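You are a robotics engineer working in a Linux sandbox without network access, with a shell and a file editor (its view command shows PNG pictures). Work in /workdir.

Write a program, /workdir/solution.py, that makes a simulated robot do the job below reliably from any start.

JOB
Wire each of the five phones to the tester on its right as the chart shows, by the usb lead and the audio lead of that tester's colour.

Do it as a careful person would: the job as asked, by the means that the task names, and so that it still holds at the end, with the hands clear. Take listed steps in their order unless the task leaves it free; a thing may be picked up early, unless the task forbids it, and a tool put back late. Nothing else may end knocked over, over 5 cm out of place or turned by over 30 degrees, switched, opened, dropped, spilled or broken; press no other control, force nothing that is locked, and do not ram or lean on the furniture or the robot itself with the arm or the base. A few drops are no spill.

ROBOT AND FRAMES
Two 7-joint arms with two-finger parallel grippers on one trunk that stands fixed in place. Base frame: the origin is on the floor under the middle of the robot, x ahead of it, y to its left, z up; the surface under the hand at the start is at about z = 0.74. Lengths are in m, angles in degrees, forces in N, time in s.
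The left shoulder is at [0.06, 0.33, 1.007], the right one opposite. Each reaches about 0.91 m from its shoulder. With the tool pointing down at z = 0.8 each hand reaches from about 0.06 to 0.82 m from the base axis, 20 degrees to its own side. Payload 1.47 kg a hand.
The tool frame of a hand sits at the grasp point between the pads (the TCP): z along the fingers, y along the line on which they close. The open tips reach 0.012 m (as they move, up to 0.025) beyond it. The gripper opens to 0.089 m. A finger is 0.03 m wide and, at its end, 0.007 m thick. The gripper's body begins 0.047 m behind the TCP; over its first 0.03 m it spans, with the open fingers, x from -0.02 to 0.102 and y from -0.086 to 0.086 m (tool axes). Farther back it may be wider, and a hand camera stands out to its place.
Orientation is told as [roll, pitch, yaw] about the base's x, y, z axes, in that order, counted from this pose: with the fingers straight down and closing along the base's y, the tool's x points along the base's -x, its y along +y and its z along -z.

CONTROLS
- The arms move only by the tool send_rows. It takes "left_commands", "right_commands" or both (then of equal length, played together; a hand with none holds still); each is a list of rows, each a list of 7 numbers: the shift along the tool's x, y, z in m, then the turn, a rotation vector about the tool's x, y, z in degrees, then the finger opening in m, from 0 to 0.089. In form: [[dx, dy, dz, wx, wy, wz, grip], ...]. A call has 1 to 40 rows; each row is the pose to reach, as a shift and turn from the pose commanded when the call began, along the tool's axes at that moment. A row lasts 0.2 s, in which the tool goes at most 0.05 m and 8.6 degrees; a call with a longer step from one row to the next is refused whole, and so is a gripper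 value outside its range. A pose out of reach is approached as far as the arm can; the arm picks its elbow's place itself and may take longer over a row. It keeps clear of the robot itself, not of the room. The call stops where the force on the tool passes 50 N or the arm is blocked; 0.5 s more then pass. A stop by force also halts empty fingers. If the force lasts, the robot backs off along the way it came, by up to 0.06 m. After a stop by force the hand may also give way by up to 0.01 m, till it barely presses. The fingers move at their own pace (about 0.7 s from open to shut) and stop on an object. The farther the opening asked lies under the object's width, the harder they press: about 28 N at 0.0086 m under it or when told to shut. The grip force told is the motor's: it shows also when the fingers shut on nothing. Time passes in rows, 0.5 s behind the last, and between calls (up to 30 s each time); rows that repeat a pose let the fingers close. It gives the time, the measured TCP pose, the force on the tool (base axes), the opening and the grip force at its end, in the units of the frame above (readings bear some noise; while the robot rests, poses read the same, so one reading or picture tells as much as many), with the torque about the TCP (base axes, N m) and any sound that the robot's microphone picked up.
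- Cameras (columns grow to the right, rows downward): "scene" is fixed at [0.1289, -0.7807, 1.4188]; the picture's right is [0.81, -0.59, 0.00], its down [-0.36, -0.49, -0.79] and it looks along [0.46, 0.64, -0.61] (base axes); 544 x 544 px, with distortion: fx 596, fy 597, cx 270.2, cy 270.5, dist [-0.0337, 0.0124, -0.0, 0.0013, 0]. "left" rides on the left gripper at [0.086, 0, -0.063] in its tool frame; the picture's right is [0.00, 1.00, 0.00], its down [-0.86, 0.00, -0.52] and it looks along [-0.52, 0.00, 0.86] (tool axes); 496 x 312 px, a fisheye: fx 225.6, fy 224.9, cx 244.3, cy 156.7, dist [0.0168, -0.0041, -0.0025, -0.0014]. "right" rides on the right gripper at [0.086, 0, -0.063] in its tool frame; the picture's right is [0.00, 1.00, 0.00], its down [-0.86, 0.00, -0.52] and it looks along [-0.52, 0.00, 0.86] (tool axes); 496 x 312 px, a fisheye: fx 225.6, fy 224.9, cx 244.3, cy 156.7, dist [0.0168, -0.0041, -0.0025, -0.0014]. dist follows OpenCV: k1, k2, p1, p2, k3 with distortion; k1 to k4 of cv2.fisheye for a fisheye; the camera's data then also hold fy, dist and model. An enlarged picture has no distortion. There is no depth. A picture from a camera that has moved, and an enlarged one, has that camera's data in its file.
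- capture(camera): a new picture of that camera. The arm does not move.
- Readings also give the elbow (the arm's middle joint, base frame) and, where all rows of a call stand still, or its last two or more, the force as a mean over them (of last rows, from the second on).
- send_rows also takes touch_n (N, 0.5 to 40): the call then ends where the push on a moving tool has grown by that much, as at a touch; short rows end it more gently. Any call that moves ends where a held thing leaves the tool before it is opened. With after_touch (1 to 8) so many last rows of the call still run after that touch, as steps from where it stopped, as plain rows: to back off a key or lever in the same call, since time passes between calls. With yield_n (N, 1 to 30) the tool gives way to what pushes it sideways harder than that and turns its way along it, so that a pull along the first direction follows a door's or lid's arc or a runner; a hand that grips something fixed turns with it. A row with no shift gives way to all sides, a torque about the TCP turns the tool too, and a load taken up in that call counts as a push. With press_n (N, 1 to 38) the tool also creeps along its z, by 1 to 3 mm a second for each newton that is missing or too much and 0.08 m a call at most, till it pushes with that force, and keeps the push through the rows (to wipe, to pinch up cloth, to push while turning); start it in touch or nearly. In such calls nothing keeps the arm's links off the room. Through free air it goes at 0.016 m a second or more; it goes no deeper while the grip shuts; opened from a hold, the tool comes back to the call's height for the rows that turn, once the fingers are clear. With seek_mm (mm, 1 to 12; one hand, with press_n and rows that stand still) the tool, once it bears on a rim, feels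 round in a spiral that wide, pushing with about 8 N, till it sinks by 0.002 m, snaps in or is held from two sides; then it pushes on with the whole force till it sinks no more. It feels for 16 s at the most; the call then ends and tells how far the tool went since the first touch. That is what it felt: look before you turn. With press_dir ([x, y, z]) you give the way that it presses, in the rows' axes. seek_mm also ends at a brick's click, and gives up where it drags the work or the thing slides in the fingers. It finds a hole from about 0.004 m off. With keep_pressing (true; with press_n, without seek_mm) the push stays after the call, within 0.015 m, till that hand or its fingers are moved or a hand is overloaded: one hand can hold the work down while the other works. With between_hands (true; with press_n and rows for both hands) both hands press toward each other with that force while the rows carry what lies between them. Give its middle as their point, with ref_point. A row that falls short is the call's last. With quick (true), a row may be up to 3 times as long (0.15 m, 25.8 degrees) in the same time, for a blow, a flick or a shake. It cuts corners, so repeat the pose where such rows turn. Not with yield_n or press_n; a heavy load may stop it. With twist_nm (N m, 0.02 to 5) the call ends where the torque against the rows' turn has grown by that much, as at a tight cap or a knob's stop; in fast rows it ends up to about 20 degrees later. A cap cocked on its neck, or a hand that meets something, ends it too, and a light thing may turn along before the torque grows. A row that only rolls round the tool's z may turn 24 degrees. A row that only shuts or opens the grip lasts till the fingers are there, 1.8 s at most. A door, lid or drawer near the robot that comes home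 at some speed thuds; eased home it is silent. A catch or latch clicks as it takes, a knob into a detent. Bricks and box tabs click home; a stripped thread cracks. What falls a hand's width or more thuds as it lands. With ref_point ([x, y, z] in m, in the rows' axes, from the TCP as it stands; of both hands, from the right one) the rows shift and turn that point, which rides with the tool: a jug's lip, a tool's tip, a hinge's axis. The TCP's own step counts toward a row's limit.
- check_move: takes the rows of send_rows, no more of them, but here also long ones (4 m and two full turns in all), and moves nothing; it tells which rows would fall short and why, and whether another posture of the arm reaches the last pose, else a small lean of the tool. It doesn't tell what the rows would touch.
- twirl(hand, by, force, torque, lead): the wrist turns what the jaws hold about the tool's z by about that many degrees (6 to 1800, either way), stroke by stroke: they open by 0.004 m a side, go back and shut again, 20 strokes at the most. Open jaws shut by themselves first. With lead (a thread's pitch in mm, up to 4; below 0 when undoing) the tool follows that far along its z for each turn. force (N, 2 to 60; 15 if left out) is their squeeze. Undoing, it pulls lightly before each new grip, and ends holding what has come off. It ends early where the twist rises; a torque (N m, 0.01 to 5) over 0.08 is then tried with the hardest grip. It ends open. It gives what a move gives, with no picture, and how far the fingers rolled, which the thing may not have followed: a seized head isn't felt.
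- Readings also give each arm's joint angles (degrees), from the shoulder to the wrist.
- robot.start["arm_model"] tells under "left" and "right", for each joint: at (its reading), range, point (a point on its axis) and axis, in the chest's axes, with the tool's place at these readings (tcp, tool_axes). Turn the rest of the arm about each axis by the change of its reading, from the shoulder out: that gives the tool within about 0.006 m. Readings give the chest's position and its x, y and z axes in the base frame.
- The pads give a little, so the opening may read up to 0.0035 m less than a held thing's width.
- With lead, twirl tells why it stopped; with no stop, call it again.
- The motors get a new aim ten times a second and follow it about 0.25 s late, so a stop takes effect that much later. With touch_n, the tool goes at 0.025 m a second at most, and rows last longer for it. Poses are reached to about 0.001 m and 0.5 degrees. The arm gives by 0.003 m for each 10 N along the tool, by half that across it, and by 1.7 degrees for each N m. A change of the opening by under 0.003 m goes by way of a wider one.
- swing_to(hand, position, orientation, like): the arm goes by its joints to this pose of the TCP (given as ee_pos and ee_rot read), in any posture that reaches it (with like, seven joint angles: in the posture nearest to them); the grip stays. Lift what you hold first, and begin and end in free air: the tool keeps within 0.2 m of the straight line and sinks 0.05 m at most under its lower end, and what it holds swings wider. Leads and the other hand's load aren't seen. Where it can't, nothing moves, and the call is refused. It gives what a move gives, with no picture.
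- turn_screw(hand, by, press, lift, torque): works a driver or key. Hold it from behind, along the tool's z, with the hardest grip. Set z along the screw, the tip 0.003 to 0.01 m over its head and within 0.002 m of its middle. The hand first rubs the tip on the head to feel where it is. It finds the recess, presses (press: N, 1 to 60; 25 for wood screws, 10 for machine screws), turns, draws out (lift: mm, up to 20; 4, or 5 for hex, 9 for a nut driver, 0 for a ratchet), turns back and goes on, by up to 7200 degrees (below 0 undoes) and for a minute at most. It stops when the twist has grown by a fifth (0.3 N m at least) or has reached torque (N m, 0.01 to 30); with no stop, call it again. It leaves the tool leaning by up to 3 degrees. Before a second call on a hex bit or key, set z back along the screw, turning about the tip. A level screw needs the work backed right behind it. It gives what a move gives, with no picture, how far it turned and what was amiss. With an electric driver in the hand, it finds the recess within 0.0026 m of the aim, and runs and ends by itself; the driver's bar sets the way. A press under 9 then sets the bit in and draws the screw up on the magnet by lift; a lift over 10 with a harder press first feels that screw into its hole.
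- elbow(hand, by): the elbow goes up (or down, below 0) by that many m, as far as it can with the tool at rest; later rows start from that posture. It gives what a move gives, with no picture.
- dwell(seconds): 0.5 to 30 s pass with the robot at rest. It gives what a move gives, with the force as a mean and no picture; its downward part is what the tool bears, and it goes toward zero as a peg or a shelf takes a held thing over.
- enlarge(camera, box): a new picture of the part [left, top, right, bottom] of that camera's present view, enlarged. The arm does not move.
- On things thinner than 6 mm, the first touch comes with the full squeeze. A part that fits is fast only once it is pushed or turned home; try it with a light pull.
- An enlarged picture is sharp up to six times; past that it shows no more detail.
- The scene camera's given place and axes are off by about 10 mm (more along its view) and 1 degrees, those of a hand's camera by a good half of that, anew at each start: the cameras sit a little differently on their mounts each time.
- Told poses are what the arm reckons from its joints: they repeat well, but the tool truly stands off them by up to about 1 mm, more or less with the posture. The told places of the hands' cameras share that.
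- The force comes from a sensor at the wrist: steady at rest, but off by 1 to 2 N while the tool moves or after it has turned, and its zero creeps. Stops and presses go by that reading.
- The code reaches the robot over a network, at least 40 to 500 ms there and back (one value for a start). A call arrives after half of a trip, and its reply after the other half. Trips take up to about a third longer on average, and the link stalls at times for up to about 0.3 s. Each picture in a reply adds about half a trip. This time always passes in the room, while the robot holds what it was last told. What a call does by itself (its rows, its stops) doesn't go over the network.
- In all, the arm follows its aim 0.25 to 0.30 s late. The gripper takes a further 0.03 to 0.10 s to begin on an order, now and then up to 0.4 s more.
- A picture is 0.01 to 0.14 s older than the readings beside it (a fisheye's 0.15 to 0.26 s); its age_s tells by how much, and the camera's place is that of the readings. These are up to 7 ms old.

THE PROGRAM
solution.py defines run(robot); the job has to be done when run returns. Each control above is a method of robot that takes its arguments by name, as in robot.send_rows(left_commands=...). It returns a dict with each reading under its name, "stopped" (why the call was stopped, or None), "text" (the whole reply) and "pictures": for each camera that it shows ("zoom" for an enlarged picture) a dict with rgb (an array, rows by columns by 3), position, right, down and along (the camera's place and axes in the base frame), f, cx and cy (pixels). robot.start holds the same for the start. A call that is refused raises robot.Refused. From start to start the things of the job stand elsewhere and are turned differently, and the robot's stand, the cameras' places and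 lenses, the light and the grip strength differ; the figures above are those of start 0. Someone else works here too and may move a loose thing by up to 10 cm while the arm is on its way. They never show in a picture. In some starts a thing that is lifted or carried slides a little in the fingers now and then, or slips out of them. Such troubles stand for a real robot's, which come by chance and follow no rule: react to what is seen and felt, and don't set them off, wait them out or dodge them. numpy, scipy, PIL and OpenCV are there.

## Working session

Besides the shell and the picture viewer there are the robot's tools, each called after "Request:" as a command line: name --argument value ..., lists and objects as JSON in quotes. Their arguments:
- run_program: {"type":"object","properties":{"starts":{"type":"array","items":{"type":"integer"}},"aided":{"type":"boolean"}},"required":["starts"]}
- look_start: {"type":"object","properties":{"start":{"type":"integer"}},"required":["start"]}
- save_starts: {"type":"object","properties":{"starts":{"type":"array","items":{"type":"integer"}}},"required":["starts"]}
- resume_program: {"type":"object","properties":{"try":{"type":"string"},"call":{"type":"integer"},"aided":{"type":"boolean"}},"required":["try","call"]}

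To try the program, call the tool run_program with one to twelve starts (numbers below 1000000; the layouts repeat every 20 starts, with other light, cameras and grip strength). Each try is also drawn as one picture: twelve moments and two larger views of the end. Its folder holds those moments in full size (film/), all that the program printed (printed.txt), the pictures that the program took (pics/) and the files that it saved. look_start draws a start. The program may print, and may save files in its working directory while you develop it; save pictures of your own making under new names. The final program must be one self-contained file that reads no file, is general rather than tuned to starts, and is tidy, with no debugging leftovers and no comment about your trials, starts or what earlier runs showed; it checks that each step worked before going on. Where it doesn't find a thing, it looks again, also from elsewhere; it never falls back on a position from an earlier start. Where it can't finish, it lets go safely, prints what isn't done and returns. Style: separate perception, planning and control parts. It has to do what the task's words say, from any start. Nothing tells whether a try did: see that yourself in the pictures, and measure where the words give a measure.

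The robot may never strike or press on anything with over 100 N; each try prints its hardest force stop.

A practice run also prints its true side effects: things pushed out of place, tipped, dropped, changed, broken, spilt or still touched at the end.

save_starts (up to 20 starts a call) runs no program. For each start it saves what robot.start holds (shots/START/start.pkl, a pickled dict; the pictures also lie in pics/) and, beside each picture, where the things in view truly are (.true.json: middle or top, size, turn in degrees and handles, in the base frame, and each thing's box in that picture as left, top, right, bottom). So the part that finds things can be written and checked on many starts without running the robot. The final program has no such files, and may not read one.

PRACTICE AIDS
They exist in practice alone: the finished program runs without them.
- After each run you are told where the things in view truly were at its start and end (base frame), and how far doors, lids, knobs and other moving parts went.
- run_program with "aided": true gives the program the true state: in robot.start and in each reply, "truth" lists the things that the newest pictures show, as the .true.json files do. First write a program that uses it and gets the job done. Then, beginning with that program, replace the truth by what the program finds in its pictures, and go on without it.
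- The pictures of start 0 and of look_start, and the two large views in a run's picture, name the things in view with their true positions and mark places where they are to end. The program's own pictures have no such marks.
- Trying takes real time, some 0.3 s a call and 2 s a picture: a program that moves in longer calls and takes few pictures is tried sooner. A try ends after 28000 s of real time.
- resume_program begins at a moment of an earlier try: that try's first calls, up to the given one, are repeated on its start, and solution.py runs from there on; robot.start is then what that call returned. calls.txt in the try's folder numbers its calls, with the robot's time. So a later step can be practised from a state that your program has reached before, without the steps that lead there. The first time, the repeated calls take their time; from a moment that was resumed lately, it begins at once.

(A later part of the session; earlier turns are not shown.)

```bash
cd /workdir; cat src/40_plan.py src/50_control.py
```

```text
# ======================================================================================
# Planning: reach, grasps, landing places and the next step
# ======================================================================================

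GRASP_BACK = 0.018          # from a plug body's front to the middle of the fingers
LANDING_GAP = 0.081         # between the plugs of a lead that is laid down by its bend
LANDING_REACH = 0.156       # from the fingers that lay it down to the middles of the plugs
NEAR_ENOUGH = 0.125         # from a plug to its socket, for the other plug to stay where it is
WRIST_HEIGHT, WRIST_OFFSET, ARM_REACH = 0.273, 0.076, 0.605


def pose_at(place, height, yaw=0.0, pitch=0.0, roll=0.0):
    return np.array([place.real, place.imag, height, roll, pitch, yaw], float)


def own_yaw(side, yaw):
    """That yaw, counted within the range through which this hand's wrist can turn."""
    middle = SIDES[side] * 120 * DEG
    return middle + wrap(yaw - middle)


def nearer_side(frame, places):
    return "left" if frame.to_base(above(np.mean(places), 0))[1] > 0 else "right"


def lean_to_reach(side, frame, point):
    """The least pitch with which a hand that faces the rack gets its finger tips to a point."""
    shoulder = frame.from_base(SHOULDER * [1, SIDES[side], 1])
    for pitch in np.arange(0, -16, -1) * DEG:
        arm = point + WRIST_HEIGHT * turn(pitch=pitch) @ UP - shoulder
        if np.hypot(abs(under(arm)) - WRIST_OFFSET, arm[2]) < ARM_REACH:
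            break
    return pitch


@dataclass
class Grasp:
    """Where the finger tips go down, along which way the thing lies between them, and how open they are."""
    place: complex
    yaw: float
    opening: float

    def footprint(self):
        half = self.opening / 2 + FINGER_THICKNESS
        offsets = lattice(np.linspace(-FINGER_HALF_WIDTH, FINGER_HALF_WIDTH, 13), np.linspace(-half, half, 13))
        return self.place + offsets * heading(self.yaw)


class Room:
    """How far each place on the table is from the nearest thing in the way."""

    def __init__(self, table, seated, plugs=(), path=None):
        """The plugs and the path of cable given are those about to be taken, and not in the way."""
        grid = self.grid = table.grid
        taken = table.strengths > 0.4
        for plug in plugs:
            taken[COLOURS.index(plug.colour)] &= ~plug.body_mask(grid, 2.5 * MM)
            cable = plug.tail - np.array([0, 0.012]) * heading(plug.yaw) if path is None else path
            taken[COLOURS.index(plug.colour)] &= ~grid.stroke(cable, 8 * MM)
        taken = taken.any(axis=0) | (grid.places.real > PLATE_FRONT)
        for plug in (plug for found in table.found.values() for plug in found if plug not in plugs):
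            taken |= plug.pin_mask(grid)
        for socket in seated:
            shape = PLUGS[socket.kind]
            taken |= grid.stroke(lattice([0, shape.width / 2 - shape.length], [socket.left]), shape.width)
            taken |= grid.stroke(lattice([0, -0.05], [socket.left]), 4 * MM)
        self.distances = cv2.distanceTransform((~taken).astype(np.uint8), cv2.DIST_L2, 3) * np.float32(grid.cell)

    def at(self, places):
        return self.grid.read(self.distances, places)

    def crowding(self, places, wanted):
        """From 0 where all the places (last axis) have the room wanted, to 1 where one has none."""
        return np.square(1 - np.minimum(self.at(places).min(axis=-1) / wanted, 1))


def plug_grasp(plug, room):
    """A grasp of a plug's body whose fingers meet nothing else, or None."""
    for back, margin in product([GRASP_BACK, GRASP_BACK + 4 * MM], [4.5 * MM, 3 * MM, 2 * MM]):
        grasp = Grasp(plug.at(plug.length / 2 - back), plug.yaw, max(PLUGS[plug.kind].width, plug.width) + 2 * margin)
        if room.at(grasp.footprint()).min() > 1 * MM:
            return grasp
    return None


def cable_grasps(path, indices, room):
    """Yields (index, grasp, cost) for grasps of a cable at these points of its path."""
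    for index in (index for index in indices if 4 <= index < len(path) - 4):
        held = path[index - 4:index + 5]
        rest = path[np.abs(np.arange(len(path)) - index) > 10]
        for skew in np.array([0, -15, 15]) * DEG:
            yaw = np.angle(held[-1] - held[0]) + skew
            lefts = ((held - path[index]) / heading(yaw)).imag
            grasp = Grasp(path[index] + 0.5j * (lefts.min() + lefts.max()) * heading(yaw), yaw, np.ptp(lefts) + 0.010)
            footprint = grasp.footprint()
            blocked = np.mean(room.at(footprint) < 1.5 * MM) + np.mean(np.abs(footprint[:, None] - rest).min(axis=1) < 3 * MM)
            yield index, grasp, 2 * abs(skew) + 2 * room.crowding(footprint, 5 * MM) + 6 * (blocked > 0) + 40 * blocked


def crossings_over(table, lead):
    """How many other cables lie across a lead."""
    own, other = (table.grid.read(image, np.interp(np.arange(0, len(lead.path) - 1, 0.25), range(len(lead.path)), lead.path))
                  for image in own_and_other(table.strengths, lead.colour))
    return ndimage.label((other > 0.5) & (own < 0.4))[1]


@dataclass
class Relay:
    """Lift a lead by its bend, and lay it down with its plugs either side of a landing place."""
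    side: str
    lead: Lead
    grasp: Grasp            # its yaw points along the cable, with the inner side of the bend on the right
    index: int
    landing: complex


@dataclass
class PlugIn:
    """Take these plugs, one after the other, to these sockets."""
    side: str
    pairs: list


class Planner:
    """Keeps count of what is done and what was tried, and picks the next step from a look at the table."""

    def __init__(self, sockets, frame):
        self.sockets, self.frame = sockets, frame
        self.seated = set()
        self.failures = Counter()
        self.landings = {}

    @property
    def open_sockets(self):
        return [socket for socket in self.sockets if socket not in self.seated]

    def next_step(self, table):
        leads = [lead for colour in COLOURS for lead in table.leads(colour, self.open_sockets) if any(lead.plugs)]
        offers = []
        for lead in leads:
            offer = self.plug_in(table, lead) or self.relay(table, lead)
            if offer:
                offers.append((offer[0] + 3 * self.failures[lead.colour, lead.name], offer[1]))
        log('offers', [(round(float(c), 1), type(s).__name__, (s.lead.colour, s.lead.name) if hasattr(s, 'lead') else str(s.pairs[0][1])) for c, s in sorted(offers, key=lambda o: o[0])])  #DBG
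        return min(offers, key=lambda offer: offer[0])[1] if offers else None

    def plug_in(self, table, lead):
        if not all(lead.plugs) or (len(lead.sockets) == 2 and (lead.colour, lead.name) not in self.landings):
            return None
        pairs = list(zip(lead.plugs, lead.sockets))
        side = nearer_side(self.frame, [1j * socket.left for socket in lead.sockets])
        for plug, socket in pairs:
            near = abs(plug.middle - 1j * socket.left) < NEAR_ENOUGH or len(pairs) == 1
            if not (near and -25 * DEG < SIDES[side] * plug.yaw < 60 * DEG and plug_grasp(plug, Room(table, self.seated, [plug]))):
                return None
        if np.mean([socket.left - plug.middle.imag for plug, socket in pairs]) < 0:
            pairs.reverse()
        return -20, PlugIn(side, pairs)

    def relay(self, table, lead):
        if len(lead.sockets) < 2:
            return None
        room = Room(table, self.seated, [plug for plug in lead.plugs if plug], lead.path)
        middle = (len(lead.path) - 1) / 2 if lead.whole else CABLE_LENGTH / 2 / TRACE_STEP
        grasps = [(cost + abs(index - middle) / 2.5, index, grasp)
                  for index, grasp, cost in cable_grasps(lead.path, range(round(middle) - 20, round(middle) + 21), room)]
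        cost, index, grasp = min(grasps, key=lambda offer: offer[0])
        if ((lead.path[max(index - 16, 0):index + 17].mean() - grasp.place) / heading(grasp.yaw)).imag > 0:
            grasp.yaw += np.pi
        landing_cost, landing = self.landing(lead, room)
        usb_waits = any(socket.colour == lead.colour and socket.lead == "usb" for socket in self.open_sockets)
        cost += landing_cost + 1.5 * crossings_over(table, lead) + 3 * (not lead.whole) + 6 * (usb_waits and lead.name != "usb")
        return cost, Relay(nearer_side(self.frame, [grasp.place, landing]), lead, grasp, index, landing)

    def landing(self, lead, room):
        """The cost and the place of the best landing before a lead's station."""
        station = np.mean([socket.left for socket in lead.sockets])
        places = lattice(np.arange(-0.11, -0.049, 0.005), station + np.arange(-0.072, 0.073, 0.003))
        costs = np.abs((places - (1j * station - 0.06)) / 0.05) ** 2
        for left in (LANDING_GAP / 2, -LANDING_GAP / 2):
            costs += 20 * room.crowding(places[:, None] + lattice(np.arange(-0.024, 0.021, 0.004), [left]), 0.028)
            costs += 2 * room.crowding(places[:, None] + lattice(np.arange(-0.05, 0.03, 0.005), [left]), 0.012)
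        for earlier in self.landings.get((lead.colour, lead.name), []):
            costs += 3 * np.exp(-np.abs((places - earlier) / 0.012) ** 2)
        return costs.min(), places[costs.argmin()]


# ======================================================================================
# Control: hands
# ======================================================================================

ROW_TIME, ROWS_PER_CALL = 0.2, 40
MAX_STEP, MAX_TURN = 0.045, 8 * DEG
SWING_ROWS = 4              # a hanging lead swings to and fro in about that many rows


class Setback(Exception):
    """A step did not work. The hands let go, and the table is looked at afresh."""


def tool_frame(pose):
    """The TCP and the tool's axes for a pose (x, y, z, roll, pitch, yaw) of the finger tips."""
    axes = turn(*pose[3:]) @ TOOL_DOWN
    return pose[:3] - FINGER_REACH * axes[:, 2], axes


def raised(pose, height):
    return np.array([*pose[:2], height, *pose[3:]])


def along_legs(waypoints, speed, smoothing=2, rest=0):
    """Poses, one for each row, along straight legs; smoothed over some rows, with some at rest after them."""
    waypoints = np.array(waypoints)
    legs = np.diff(waypoints, axis=0)
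    turns = np.linalg.norm(legs[:, 3:], axis=1)
    lengths = np.linalg.norm(legs[:, :3], axis=1) + FINGER_REACH * turns
    marks = np.append(0, np.cumsum(np.maximum(lengths / min(speed * ROW_TIME, MAX_STEP), turns / MAX_TURN) + 1e-6))
    count = int(np.ceil(marks[-1]))
    progress = np.arange(2 - smoothing, count + smoothing + rest) / count * marks[-1]
    return np.stack([np.convolve(np.interp(progress, marks, column), np.ones(smoothing) / smoothing, "valid")
                     for column in waypoints.T], axis=1)


class Hand:
    """One arm with its gripper and camera. Poses are those of the middle of the finger tips."""

    def __init__(self, body, side):
        self.body, self.side, self.sign = body, side, SIDES[side]
        self.frame, self.mount_error = Frame(NOMINAL_TABLE_Z * UP), np.zeros(6)
        self.pose = self.measured_pose()
        self.opening = min(self.width, WIDE_OPEN)
        self.first_view = self.view_of(body.readings["pictures"][side])
        self.first_tool = tool_frame(self.pose)

    @property
    def width(self):
        return self.body.readings[f"{self.side}_grip_width"]

    @property
    def force(self):
        return np.array(self.body.readings[f"{self.side}_contact_force"])

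    def use_frame(self, frame, mount_error):
        point = frame.from_base(self.frame.to_base(self.pose[:3]))
        self.pose = np.array([*point, *self.pose[3:5], self.pose[5] + self.frame.yaw - frame.yaw])
        self.frame, self.mount_error = frame, mount_error

    def measured_pose(self):
        angles = np.radians(self.body.readings[f"{self.side}_ee_rot"])
        angles[2] = own_yaw(self.side, angles[2] - self.frame.yaw)
        tcp = self.frame.from_base(self.body.readings[f"{self.side}_ee_pos"])
        return np.append(tcp - FINGER_REACH * turn(*angles) @ UP, angles)

    def is_astray(self):
        gap = self.measured_pose() - self.pose
        return np.linalg.norm(gap[:3]) > 2.5 * MM or np.linalg.norm(gap[3:]) > 1.5 * DEG

    def rows(self, poses):
        origin, axes = tool_frame(self.pose)
        rows = []
        for tcp, new_axes in map(tool_frame, poses):
            twist = Rotation.from_matrix(axes.T @ new_axes).as_rotvec(degrees=True)
            rows.append([*((tcp - origin) @ axes).tolist(), *twist.tolist(), float(self.opening)])
        return rows

    def go(self, *waypoints, speed=0.2, smoothing=2, rest=0, **options):
        """Moves through the waypoints; tells whether it got there without a stop."""
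        return self.body.play({self: along_legs([self.pose, *waypoints], speed, smoothing, rest)}, **options)

    def grip(self, opening, *waypoints, speed=0.15):
        """Sets the fingers, then moves on through the waypoints, if any."""
        self.opening = opening
        path = along_legs([self.pose, *waypoints], speed) if waypoints else [self.pose]
        self.body.play({self: np.array([self.pose, *path])})
        return self.width

    def view_of(self, picture):
        return View(picture, self.frame, self.mount_error)

    def look(self):
        return self.view_of(self.body.robot.capture(camera=self.side)["pictures"][self.side])

    def look_at(self, points):
        """An enlarged view that holds these points, as far as the camera sees them."""
        tcp, axes = tool_frame(self.measured_pose())
        first_tcp, first_axes = self.first_tool
        pixels = self.first_view.project(first_tcp + (np.reshape(points, (-1, 3)) - tcp) @ axes @ first_axes.T)
        size = np.array(self.first_view.rgb.shape[1::-1])
        low = np.clip(pixels.min(axis=0), 0, size - 30)
        high = np.clip(pixels.max(axis=0), low + 30, size)
        box = [int(value) for value in (*low, *high)]
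        return self.view_of(self.body.robot.enlarge(camera=self.side, box=box)["pictures"]["zoom"])


class Body:
    """The link to the robot, with its newest readings."""

    def __init__(self, robot):
        self.robot, self.readings = robot, robot.start
        self.hands = {side: Hand(self, side) for side in SIDES}

    def play(self, paths, **options):
        """Plays paths of poses for one hand or both; tells whether they ran without a stop."""
        length = max(map(len, paths.values()))
        turns_far = any(np.ptp(path[:, 5]) > 160 * DEG for path in paths.values())
        for indices in np.array_split(np.arange(length), np.ceil(length / (20 if turns_far else ROWS_PER_CALL))):
            parts = {hand: path[np.minimum(indices, len(path) - 1)] for hand, path in paths.items()}
            commands = {f"{hand.side}_commands": hand.rows(part) for hand, part in parts.items()}
            self.readings = self.robot.send_rows(**commands, **options)
            for hand, part in parts.items():
                hand.pose = hand.measured_pose() if self.readings["stopped"] else part[-1]
                log('   ', hand.side[0], '%.1f' % self.readings['time'], len(part), mm(part[-1]), 'err', mm(hand.measured_pose() - part[-1]), 'F', hand.force.round(1), 'w %.1f' % (hand.width * 1000), 'j7 %.0f' % self.readings[hand.side + '_joint angles'][6], self.readings['stopped'] or '', self.readings.get('heard', ''))  #DBG
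            if self.readings["stopped"]:
                return False
        return True

    def travel(self, routes):
        """Takes empty hands through free air along their waypoints, and lets them come to rest."""
        for _ in range(3):
            self.play({hand: along_legs([hand.pose, *route], speed=0.22, rest=2) for hand, route in routes.items()})
            for hand in filter(Hand.is_astray, routes):
                hand.pose = hand.measured_pose()
            routes = {hand: route[-1:] for hand, route in routes.items() if np.abs(hand.pose - route[-1]).max() > 1e-6}
            if not routes:
                return True
        return False
```

```bash
cd /workdir; cat src/60_skills.py dev/tail.py dev/main1.py dev/mk.sh dev/ld.py
```

```text
# ======================================================================================
# Control: the steps of the job
# ======================================================================================

TABLE_GRID = Grid(-0.39 - 0.56j, -0.004 + 0.56j, 0.8 * MM)
HOVER_HEIGHT = 0.075
TIP_GAP = 0.3 * MM          # between the finger tips and the table in a grasp
STAND_OFF = 0.045           # from a held plug's body to the face, where both are looked at
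PUSH_FORCE = 16
HANG_LENGTH = 0.175         # of a lead that is held by the middle of its cable

# For the pictures that calibrate a hand's camera: station, distance, height, then yaw, pitch and roll in degrees.
CALIBRATION_POSES = [(1, 0.17, 0.17, 0, -10, 0), (1, 0.07, 0.07, -15, -5, 0), (1, 0.07, 0.07, 45, -5, 0),
                     (1, 0.07, 0.07, 0, -10, 18), (1, 0.07, 0.07, 0, -10, -18), (1, 0.07, 0.07, 0, -32, 0),
                     (2, 0.07, 0.06, 0, 0, 0), (0.5, 0.07, 0.06, 0, 0, 0)]


class Worker:
    """Carries out the steps that the planner picks, and checks each of them."""

    def __init__(self, robot):
        self.body = Body(robot)
        self.hands = self.body.hands
        self.planner = None

    # ---- Getting one's bearings

    def set_up(self):
        """Finds the rack, calibrates the hands' cameras on its sockets and feels for the table."""
        found = self.look_for_rack()
        if found is None:
            raise Setback("the rack of stations is not to be seen")
        rack, colours = found
        sockets = sockets_of(colours)
        self.planner = Planner(sockets, rack)
        for hand in self.hands.values():
            hand.use_frame(rack, hand.mount_error)
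        shots = [shot for pose in CALIBRATION_POSES for shot in self.calibration_shots(sockets, *pose)]
        fitted = calibrate(rack, shots, dict.fromkeys(SIDES, NOMINAL_TABLE_Z), 2 * MM)
        if fitted is None:
            raise Setback("the sockets are not to be seen")
        for side, hand in self.hands.items():
            hand.use_frame(*fitted[side])
        log('cal1', fitted)  #DBG
        room = Room(self.survey(), ())
        heights = {side: self.feel_table(hand, room) for side, hand in self.hands.items()}
        fitted = calibrate(rack, shots, heights, 0.3 * MM, fitted) or fitted
        for side, hand in self.hands.items():
            hand.use_frame(*fitted[side])
        log('cal2', heights, fitted)  #DBG
        save('cal', (rack, shots, heights, fitted))  #DBG

    def look_for_rack(self):
        views = []
        for ahead, aside, height, pitch in [(0.40, 0.25, 0.29, -15), (0.36, 0.16, 0.33, -20), (0.48, 0.32, 0.30, -10)]:
            for hand in self.hands.values():
                hand.use_frame(Frame(NOMINAL_TABLE_Z * UP), hand.mount_error)
                hand.opening = WIDE_OPEN
            self.body.travel({hand: [pose_at(complex(ahead, hand.sign * aside), height, pitch=pitch * DEG)]
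                              for hand in self.hands.values()})
            views += [hand.look() for hand in self.hands.values()]
            found = find_rack(views) or find_rack(views[-2:])
            if found:
                return found
        return None

    def calibration_shots(self, sockets, station, distance, height, yaw, pitch, roll):
        middles = {hand: 1j * hand.sign * max(station, 0.8) * STATION_PITCH for hand in self.hands.values()}
        self.body.travel({hand: [pose_at(middle - distance * heading(hand.sign * yaw * DEG), height,
                                         hand.sign * yaw * DEG, pitch * DEG, hand.sign * roll * DEG)]
                          for hand, middle in middles.items()})
        return [(hand.side, hand.look_at(above(middle + np.array([-0.075j, 0.075j]), SOCKET_HEIGHT)).picture,
                 [socket for socket in sockets if abs(socket.left - middle.imag) < 0.07])
                for hand, middle in middles.items()]

    def feel_table(self, hand, room):
        """The table's height in the base frame, as this hand feels it at a free place."""
        places = lattice(np.arange(-0.24, -0.04, 0.005), hand.sign * np.arange(0.05, 0.4, 0.005))
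        rooms = np.minimum(room.at(places[:, None] + [-0.01, 0, 0.01]).min(axis=1), 0.025)
        place = places[np.argmax(rooms - 0.03 * np.abs(places + 0.07 - 0.2j * hand.sign))]
        hand.opening = 0.005
        self.approach(hand, pose_at(place, 0.06), pose_at(place, 0.007))
        touched = not hand.go(pose_at(place, -0.012), speed=0.005, smoothing=1, touch_n=2.5)
        height = hand.frame.to_base(hand.measured_pose()[:3])[2]
        hand.go(pose_at(place, HOVER_HEIGHT))
        return height if touched else hand.frame.origin[2]

    # ---- Looking and getting about

    def route(self, hand, *waypoints):
        """The waypoints, led in by a rise clear of the rack if the hand is low."""
        return [raised(hand.pose, HOVER_HEIGHT), *waypoints] if hand.pose[2] < 0.06 else list(waypoints)

    def approach(self, hand, *waypoints):
        """Brings one empty hand to its work while the other gets out of its way."""
        other, = (other for other in self.hands.values() if other is not hand)
        routes = {hand: self.route(hand, *waypoints)}
        if other.sign * (other.pose[1] - waypoints[-1][1]) < 0.42 or other.pose[2] < 0.2:
            aside = max(0.3, min(0.45, other.sign * waypoints[-1][1] + 0.43))
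            routes[other] = self.route(other, pose_at(complex(-0.14, other.sign * aside), 0.28, pitch=15 * DEG))
        if not self.body.travel(routes) and np.abs(hand.pose - waypoints[-1]).max() > 1e-6:
            raise Setback("the hand did not get to its place")

    def survey(self):
        """Looks at the whole table from above, with both hands."""
        for hand in self.hands.values():
            hand.opening = WIDE_OPEN if hand.pose[2] > 0.06 else hand.opening
        self.body.travel({hand: self.route(hand, pose_at(complex(-0.14, hand.sign * 0.24), 0.28, pitch=15 * DEG))
                          for hand in self.hands.values()})
        views = [hand.look_at(above(lattice([-0.37, 0], [hand.sign * aside]), 0))
                 for hand in self.hands.values() for aside in (0.12, 0.37)]
        save('survey', (views, set(self.planner.seated)))  #DBG
        return Table(views, TABLE_GRID)

    def look_closely(self, hand, place, yaw, pitch=0.0, height=BODY_HEIGHT / 2):
        """Hovers over a place with open fingers and looks at what lies there."""
        hand.opening = 0.06
        self.approach(hand, pose_at(place, HOVER_HEIGHT, yaw, pitch))
        view = hand.look_at(above(place + lattice([-0.05, 0.045], [-0.045, 0.045]) * heading(yaw), 0))
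        low, high = place - 0.06 - 0.06j, place + 0.06 + 0.06j
        save('close', (view, low, high, height, set(self.planner.seated)))  #DBG
        return Table([view], Grid(low, complex(min(high.real, -0.004), high.imag), 0.4 * MM), height)

    def take(self, hand, grasp, yaw, pitch=0.0):
        """Goes down round a thing and shuts the fingers on it; gives its width."""
        pose = pose_at(grasp.place, TIP_GAP + FINGER_HALF_WIDTH * np.sin(abs(pitch)), yaw, pitch)
        hand.opening = grasp.opening
        over = [raised(pose, height) for height in (0.045, 0.016)]
        path = np.vstack([along_legs([hand.pose, *over], speed=0.08), along_legs([over[1], pose], speed=0.03)])
        if not self.body.play({hand: path}):
            raise Setback("the fingers met something on the way down")
        return hand.grip(0.0)

    def let_go(self):
        """After a setback: puts down what a hand holds, and raises the hands."""
        for hand in self.hands.values():
            if hand.opening == 0:
                hand.grip(hand.width + 0.006, raised(hand.pose, max(hand.pose[2], HOVER_HEIGHT)))

    # ---- Laying a lead afresh

    def relay(self, step):
        hand, lead, grasp = self.hands[step.side], step.lead, step.grasp
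        self.planner.landings.setdefault((lead.colour, lead.name), []).append(step.landing)
        last_yaw = hand.sign * np.pi / 2
        yaw = own_yaw(hand.side, grasp.yaw + last_yaw - np.pi / 2)
        table = self.look_closely(hand, grasp.place, yaw, height=CABLE_RADIUS)
        shift = find_cable_again(table, lead.colour, lead.path[step.index - 8:step.index + 9])
        log('relay', lead.colour, lead.name, step.index, len(lead.path), 'grasp', cmm(grasp.place), round(grasp.yaw / DEG), 'open %.1f' % (grasp.opening * 1000), 'shift', shift is not None and cmm(shift), 'landing', cmm(step.landing))  #DBG
        if shift is None:
            raise Setback("the lead is no longer where it was")
        width = self.take(hand, replace(grasp, place=grasp.place + shift), yaw)
        if not 0.4 * MM < width < 2.6 * MM:
            raise Setback("the fingers did not get just one cable")

        start = grasp.place + shift
        ends = np.mean([plug.middle for plug in lead.plugs if plug]) - start
        lopsided = abs(step.index * TRACE_STEP - ((len(lead.path) - 1) * TRACE_STEP if lead.whole else CABLE_LENGTH) / 2)
        hang = HANG_LENGTH + lopsided
        ends *= min(1, (start.real + 0.06) / -ends.real if start.real + ends.real > -0.06 else 1)
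        angles = np.linspace(0, np.pi / 2, 7)[1:]
        lift = [pose_at(start + ends * (1 - np.cos(angle)), hang * np.sin(angle), yaw) for angle in angles]
        spot = step.landing - LANDING_REACH + HANG_LENGTH
        carry = [raised(lift[-1], hang + 0.05), pose_at(spot, hang + 0.05, last_yaw)]
        lay = [pose_at(spot - hang * np.sin(angle), max(hang * np.cos(angle), 0.012), last_yaw) for angle in [0, *angles]]
        if not (hand.go(*lift, *carry, speed=0.16, smoothing=SWING_ROWS) and hand.width > 0.4 * MM
                and hand.go(*lay, speed=0.12, smoothing=SWING_ROWS)):
            raise Setback("the lead slipped")
        hand.grip(0.012, raised(hand.pose, HOVER_HEIGHT))

    # ---- Plugging in

    def plug_in(self, step):
        for plug, socket in step.pairs:
            hand = self.hands[step.side]
            pitch = lean_to_reach(hand.side, hand.frame, socket.point - [GRASP_BACK, 0, 0])
            reach = self.take_plug(hand, plug, socket, pitch)
            self.insert(hand, socket, reach)

    def take_plug(self, hand, plug, socket, pitch):
        """Finds the plug again and takes it; gives the way from the finger tips to the front of its body."""
        def wrist_yaw(plug):
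            return hand.sign * max(hand.sign * own_yaw(hand.side, plug.yaw), -12 * DEG)

        table = self.look_closely(hand, plug.at(plug.length / 2 - GRASP_BACK), wrist_yaw(plug), pitch)
        alike = [seen for seen in table.plugs(plug.colour) if seen.kind == socket.kind]
        log('close', socket, 'was', cmm(plug.middle), round(plug.yaw / DEG), [(cmm(p.middle), round(p.yaw / DEG), '%.1fx%.1f m%.2f' % (p.length * 1e3, p.width * 1e3, p.misfit)) for p in table.plugs(plug.colour)])  #DBG
        if not alike:
            raise Setback("the plug is no longer where it was")
        plug = min(alike, key=lambda seen: abs(seen.middle - plug.middle))
        grasp = plug_grasp(plug, Room(table, self.planner.seated, [plug]))
        yaw = wrist_yaw(plug)
        if grasp is None or abs(wrap(yaw - plug.yaw)) > 15 * DEG:
            raise Setback("the plug cannot be taken as it lies")
        grasp.opening += plug.length * abs(wrap(yaw - plug.yaw))
        width = self.take(hand, grasp, yaw, pitch)
        if abs(width - PLUGS[socket.kind].width) > 1.1 * MM:
            raise Setback("the fingers did not get the plug")
        tips = hand.measured_pose()
        return np.array([((plug.front - under(tips)) / heading(plug.yaw)).real, 0, BODY_HEIGHT / 2 - tips[2]])

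    def insert(self, hand, socket, reach):
        shape = PLUGS[socket.kind]
        home = np.append(socket.point - reach, [0, hand.pose[4], 0])
        ready = home - [STAND_OFF, 0, 0, 0, 0, 0]
        if not hand.go(raised(hand.pose, 0.046), raised(ready, 0.046), ready, speed=0.1, rest=2):
            raise Setback("the plug slipped")
        front = hand.measured_pose()[:3] + reach
        expected = Plug(socket.colour, under(front) - shape.length / 2, 0.0, shape.length, shape.width)
        view = hand.look_at([*above(expected.at(lattice([-0.024], [-0.015, 0.015])), front[2]), socket.point + 0.012 * UP])
        held = fit_plug(Patch(view, Grid(expected.middle - 0.03 - 0.02j, expected.middle + 0.03 + 0.02j, 0.3 * MM), front[2]), expected)
        mouth = find_socket(view, socket, 4 * MM)
        save('held', (view, expected, held, socket, front))  #DBG
        log('held', socket, 'reach', mm(reach), 'plug', cmm(held.middle - expected.middle), 'front', cmm(held.front - expected.front), 'yaw %.1f %.1fx%.1f m%.2f' % (held.yaw / DEG, held.length * 1e3, held.width * 1e3, held.misfit), 'mouth', mouth is not None and mm(mouth - socket.point))  #DBG
        if mouth is not None:
            home[1] += mouth[1] - socket.left - (held.middle - expected.middle).imag
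        before = home - [shape.pin_length + 5 * MM, 0, 0, 0, 0, 0]
        path = np.vstack([along_legs([hand.pose, before], 0.025, smoothing=1),
                          along_legs([before, home + [6 * MM, 0, 0, 0, 0, 0]], 0.01, smoothing=1)])
        self.body.play({hand: path}, touch_n=PUSH_FORCE)
        snapped = "snap" in self.body.readings.get("heard", "")
        log('push', snapped, mm(hand.measured_pose() - home))  #DBG
        if not snapped and hand.measured_pose()[0] < home[0] - 3 * MM and hand.width > shape.width / 2:
            self.body.play({hand: hand.pose[None]}, press_n=PUSH_FORCE, seek_mm=4, press_dir=tool_frame(hand.pose)[1][0].tolist())
            hand.pose = hand.measured_pose()
            snapped = "snap" in self.body.readings.get("heard", "")
            log('seek', snapped, mm(hand.measured_pose() - home), self.body.readings['text'][-300:])  #DBG
        if not snapped:
            hand.go(ready, pose_at(under(ready) - 0.015, BODY_HEIGHT / 2 - reach[2] + 1 * MM, pitch=ready[4]), speed=0.05)
            raise Setback("the plug did not go in")
        self.planner.seated.add(socket)
        hand.grip(shape.width + 5 * MM, raised(hand.pose, HOVER_HEIGHT), speed=0.1)

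    # ---- The whole job

    def work(self):
        self.set_up()
        for _ in range(ROUNDS):
            if not self.planner.open_sockets:
                break
            step = self.planner.next_step(self.survey())
            if step is None:
                break
            try:
                self.relay(step) if isinstance(step, Relay) else self.plug_in(step)
            except Setback as setback:
                log('SETBACK', setback)  #DBG
                lead = step.lead.sockets[0] if isinstance(step, Relay) else step.pairs[0][1]
                self.planner.failures[lead.colour, lead.lead] += 1
                self.let_go()
        self.survey()


import pickle as _pk, time as _tm, collections as _co
_n=_co.Counter(); _t0=_tm.time()
np.set_printoptions(suppress=True,precision=4,linewidth=250)
def log(*a):
    with open('log.txt','a') as f: print(*a,file=f)
def save(name,x):
    def plain(o):
        if isinstance(o,View): return dict(_='View',picture=o.picture,position=o.position,axes=o.axes)
        if isinstance(o,(Plug,Socket,Frame)): return dict(_=type(o).__name__,**o.__dict__)
        if isinstance(o,(list,tuple,set)): return [plain(i) for i in o]
        if isinstance(o,dict) and 'rgb' not in o: return {k:plain(v) for k,v in o.items()}
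        return o
    _n[name]+=1; _pk.dump(plain(x),open('%s%02d.pkl'%(name,_n[name]),'wb')); log('saved',name,_n[name],'wall %.0f'%(_tm.time()-_t0))
def mm(p):
    p=np.array(p,float); return '['+' '.join(['%.1f'%(v*1000) for v in p[:3]]+['%.1f'%(v/DEG) for v in p[3:]])+']'
def cmm(c): return '(%.1f,%.1f)'%(c.real*1000,c.imag*1000)
ROUNDS=8
def run(robot):
    w=Worker(robot); w.work(); print(len(w.planner.seated),'seated', 'wall %.0f'%(_tm.time()-_t0))
#!/bin/bash
cd /workdir && cat src/*.py dev/tail.py dev/${1:-main1}.py > solution.py && python3 -c "import ast;ast.parse(open('solution.py').read())" && (python3 -m pyflakes solution.py 2>/dev/null || true)
import glob,json,cv2,numpy as np,sys,types
def src(parts=None):
    fs=sorted(glob.glob('/workdir/src/*.py'))
    return ''.join(open(f).read() for f in fs)
m=types.ModuleType('sol'); sys.modules['sol']=m; open('/workdir/tmp/sol_cur.py','w').write(src()); exec(compile(src(),'/workdir/tmp/sol_cur.py','exec'),m.__dict__)
globals().update({k:v for k,v in m.__dict__.items() if not k.startswith('__')})
def load(f):
    d=json.load(open(f[:-4]+'.json')); d={k:(np.array(v) if isinstance(v,list) else v) for k,v in d.items()}
    d['rgb']=cv2.imread(f)[:,:,::-1].copy(); return d
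np.set_printoptions(suppress=True,precision=4,linewidth=200)
def truth(st,cam='left'):
    out={}
    for cam in('left','right','scene'):
        for x in json.load(open(f'shots/{st}/pics/000_{cam}.true.json'))['things']: out[(x['name'],tuple(x['centre']))]=x
    return list(out.values())
import pickle
def unplain(o):
    if isinstance(o,dict) and '_' in o:
        d=dict(o); t=d.pop('_')
        if t=='View':
            v=View.__new__(View); v.__dict__.update(d); v.rgb=d['picture']['rgb']; return v
        return m.__dict__[t](**d)
    if isinstance(o,list): return [unplain(i) for i in o]
    if isinstance(o,dict) and 'rgb' not in o: return {k:unplain(v) for k,v in o.items()}
    return o
def lp(f): return unplain(pickle.load(open(f,'rb')))
def mm(p):
    p=np.array(p,float); return '['+' '.join(['%.1f'%(v*1000) for v in p[:3]]+['%.1f'%(v/DEG) for v in p[3:]])+']'
def cmm(c): return '(%.1f,%.1f)'%(c.real*1000,c.imag*1000)
m.log=print; m.save=lambda *a:None; m.mm=mm; m.cmm=cmm
```

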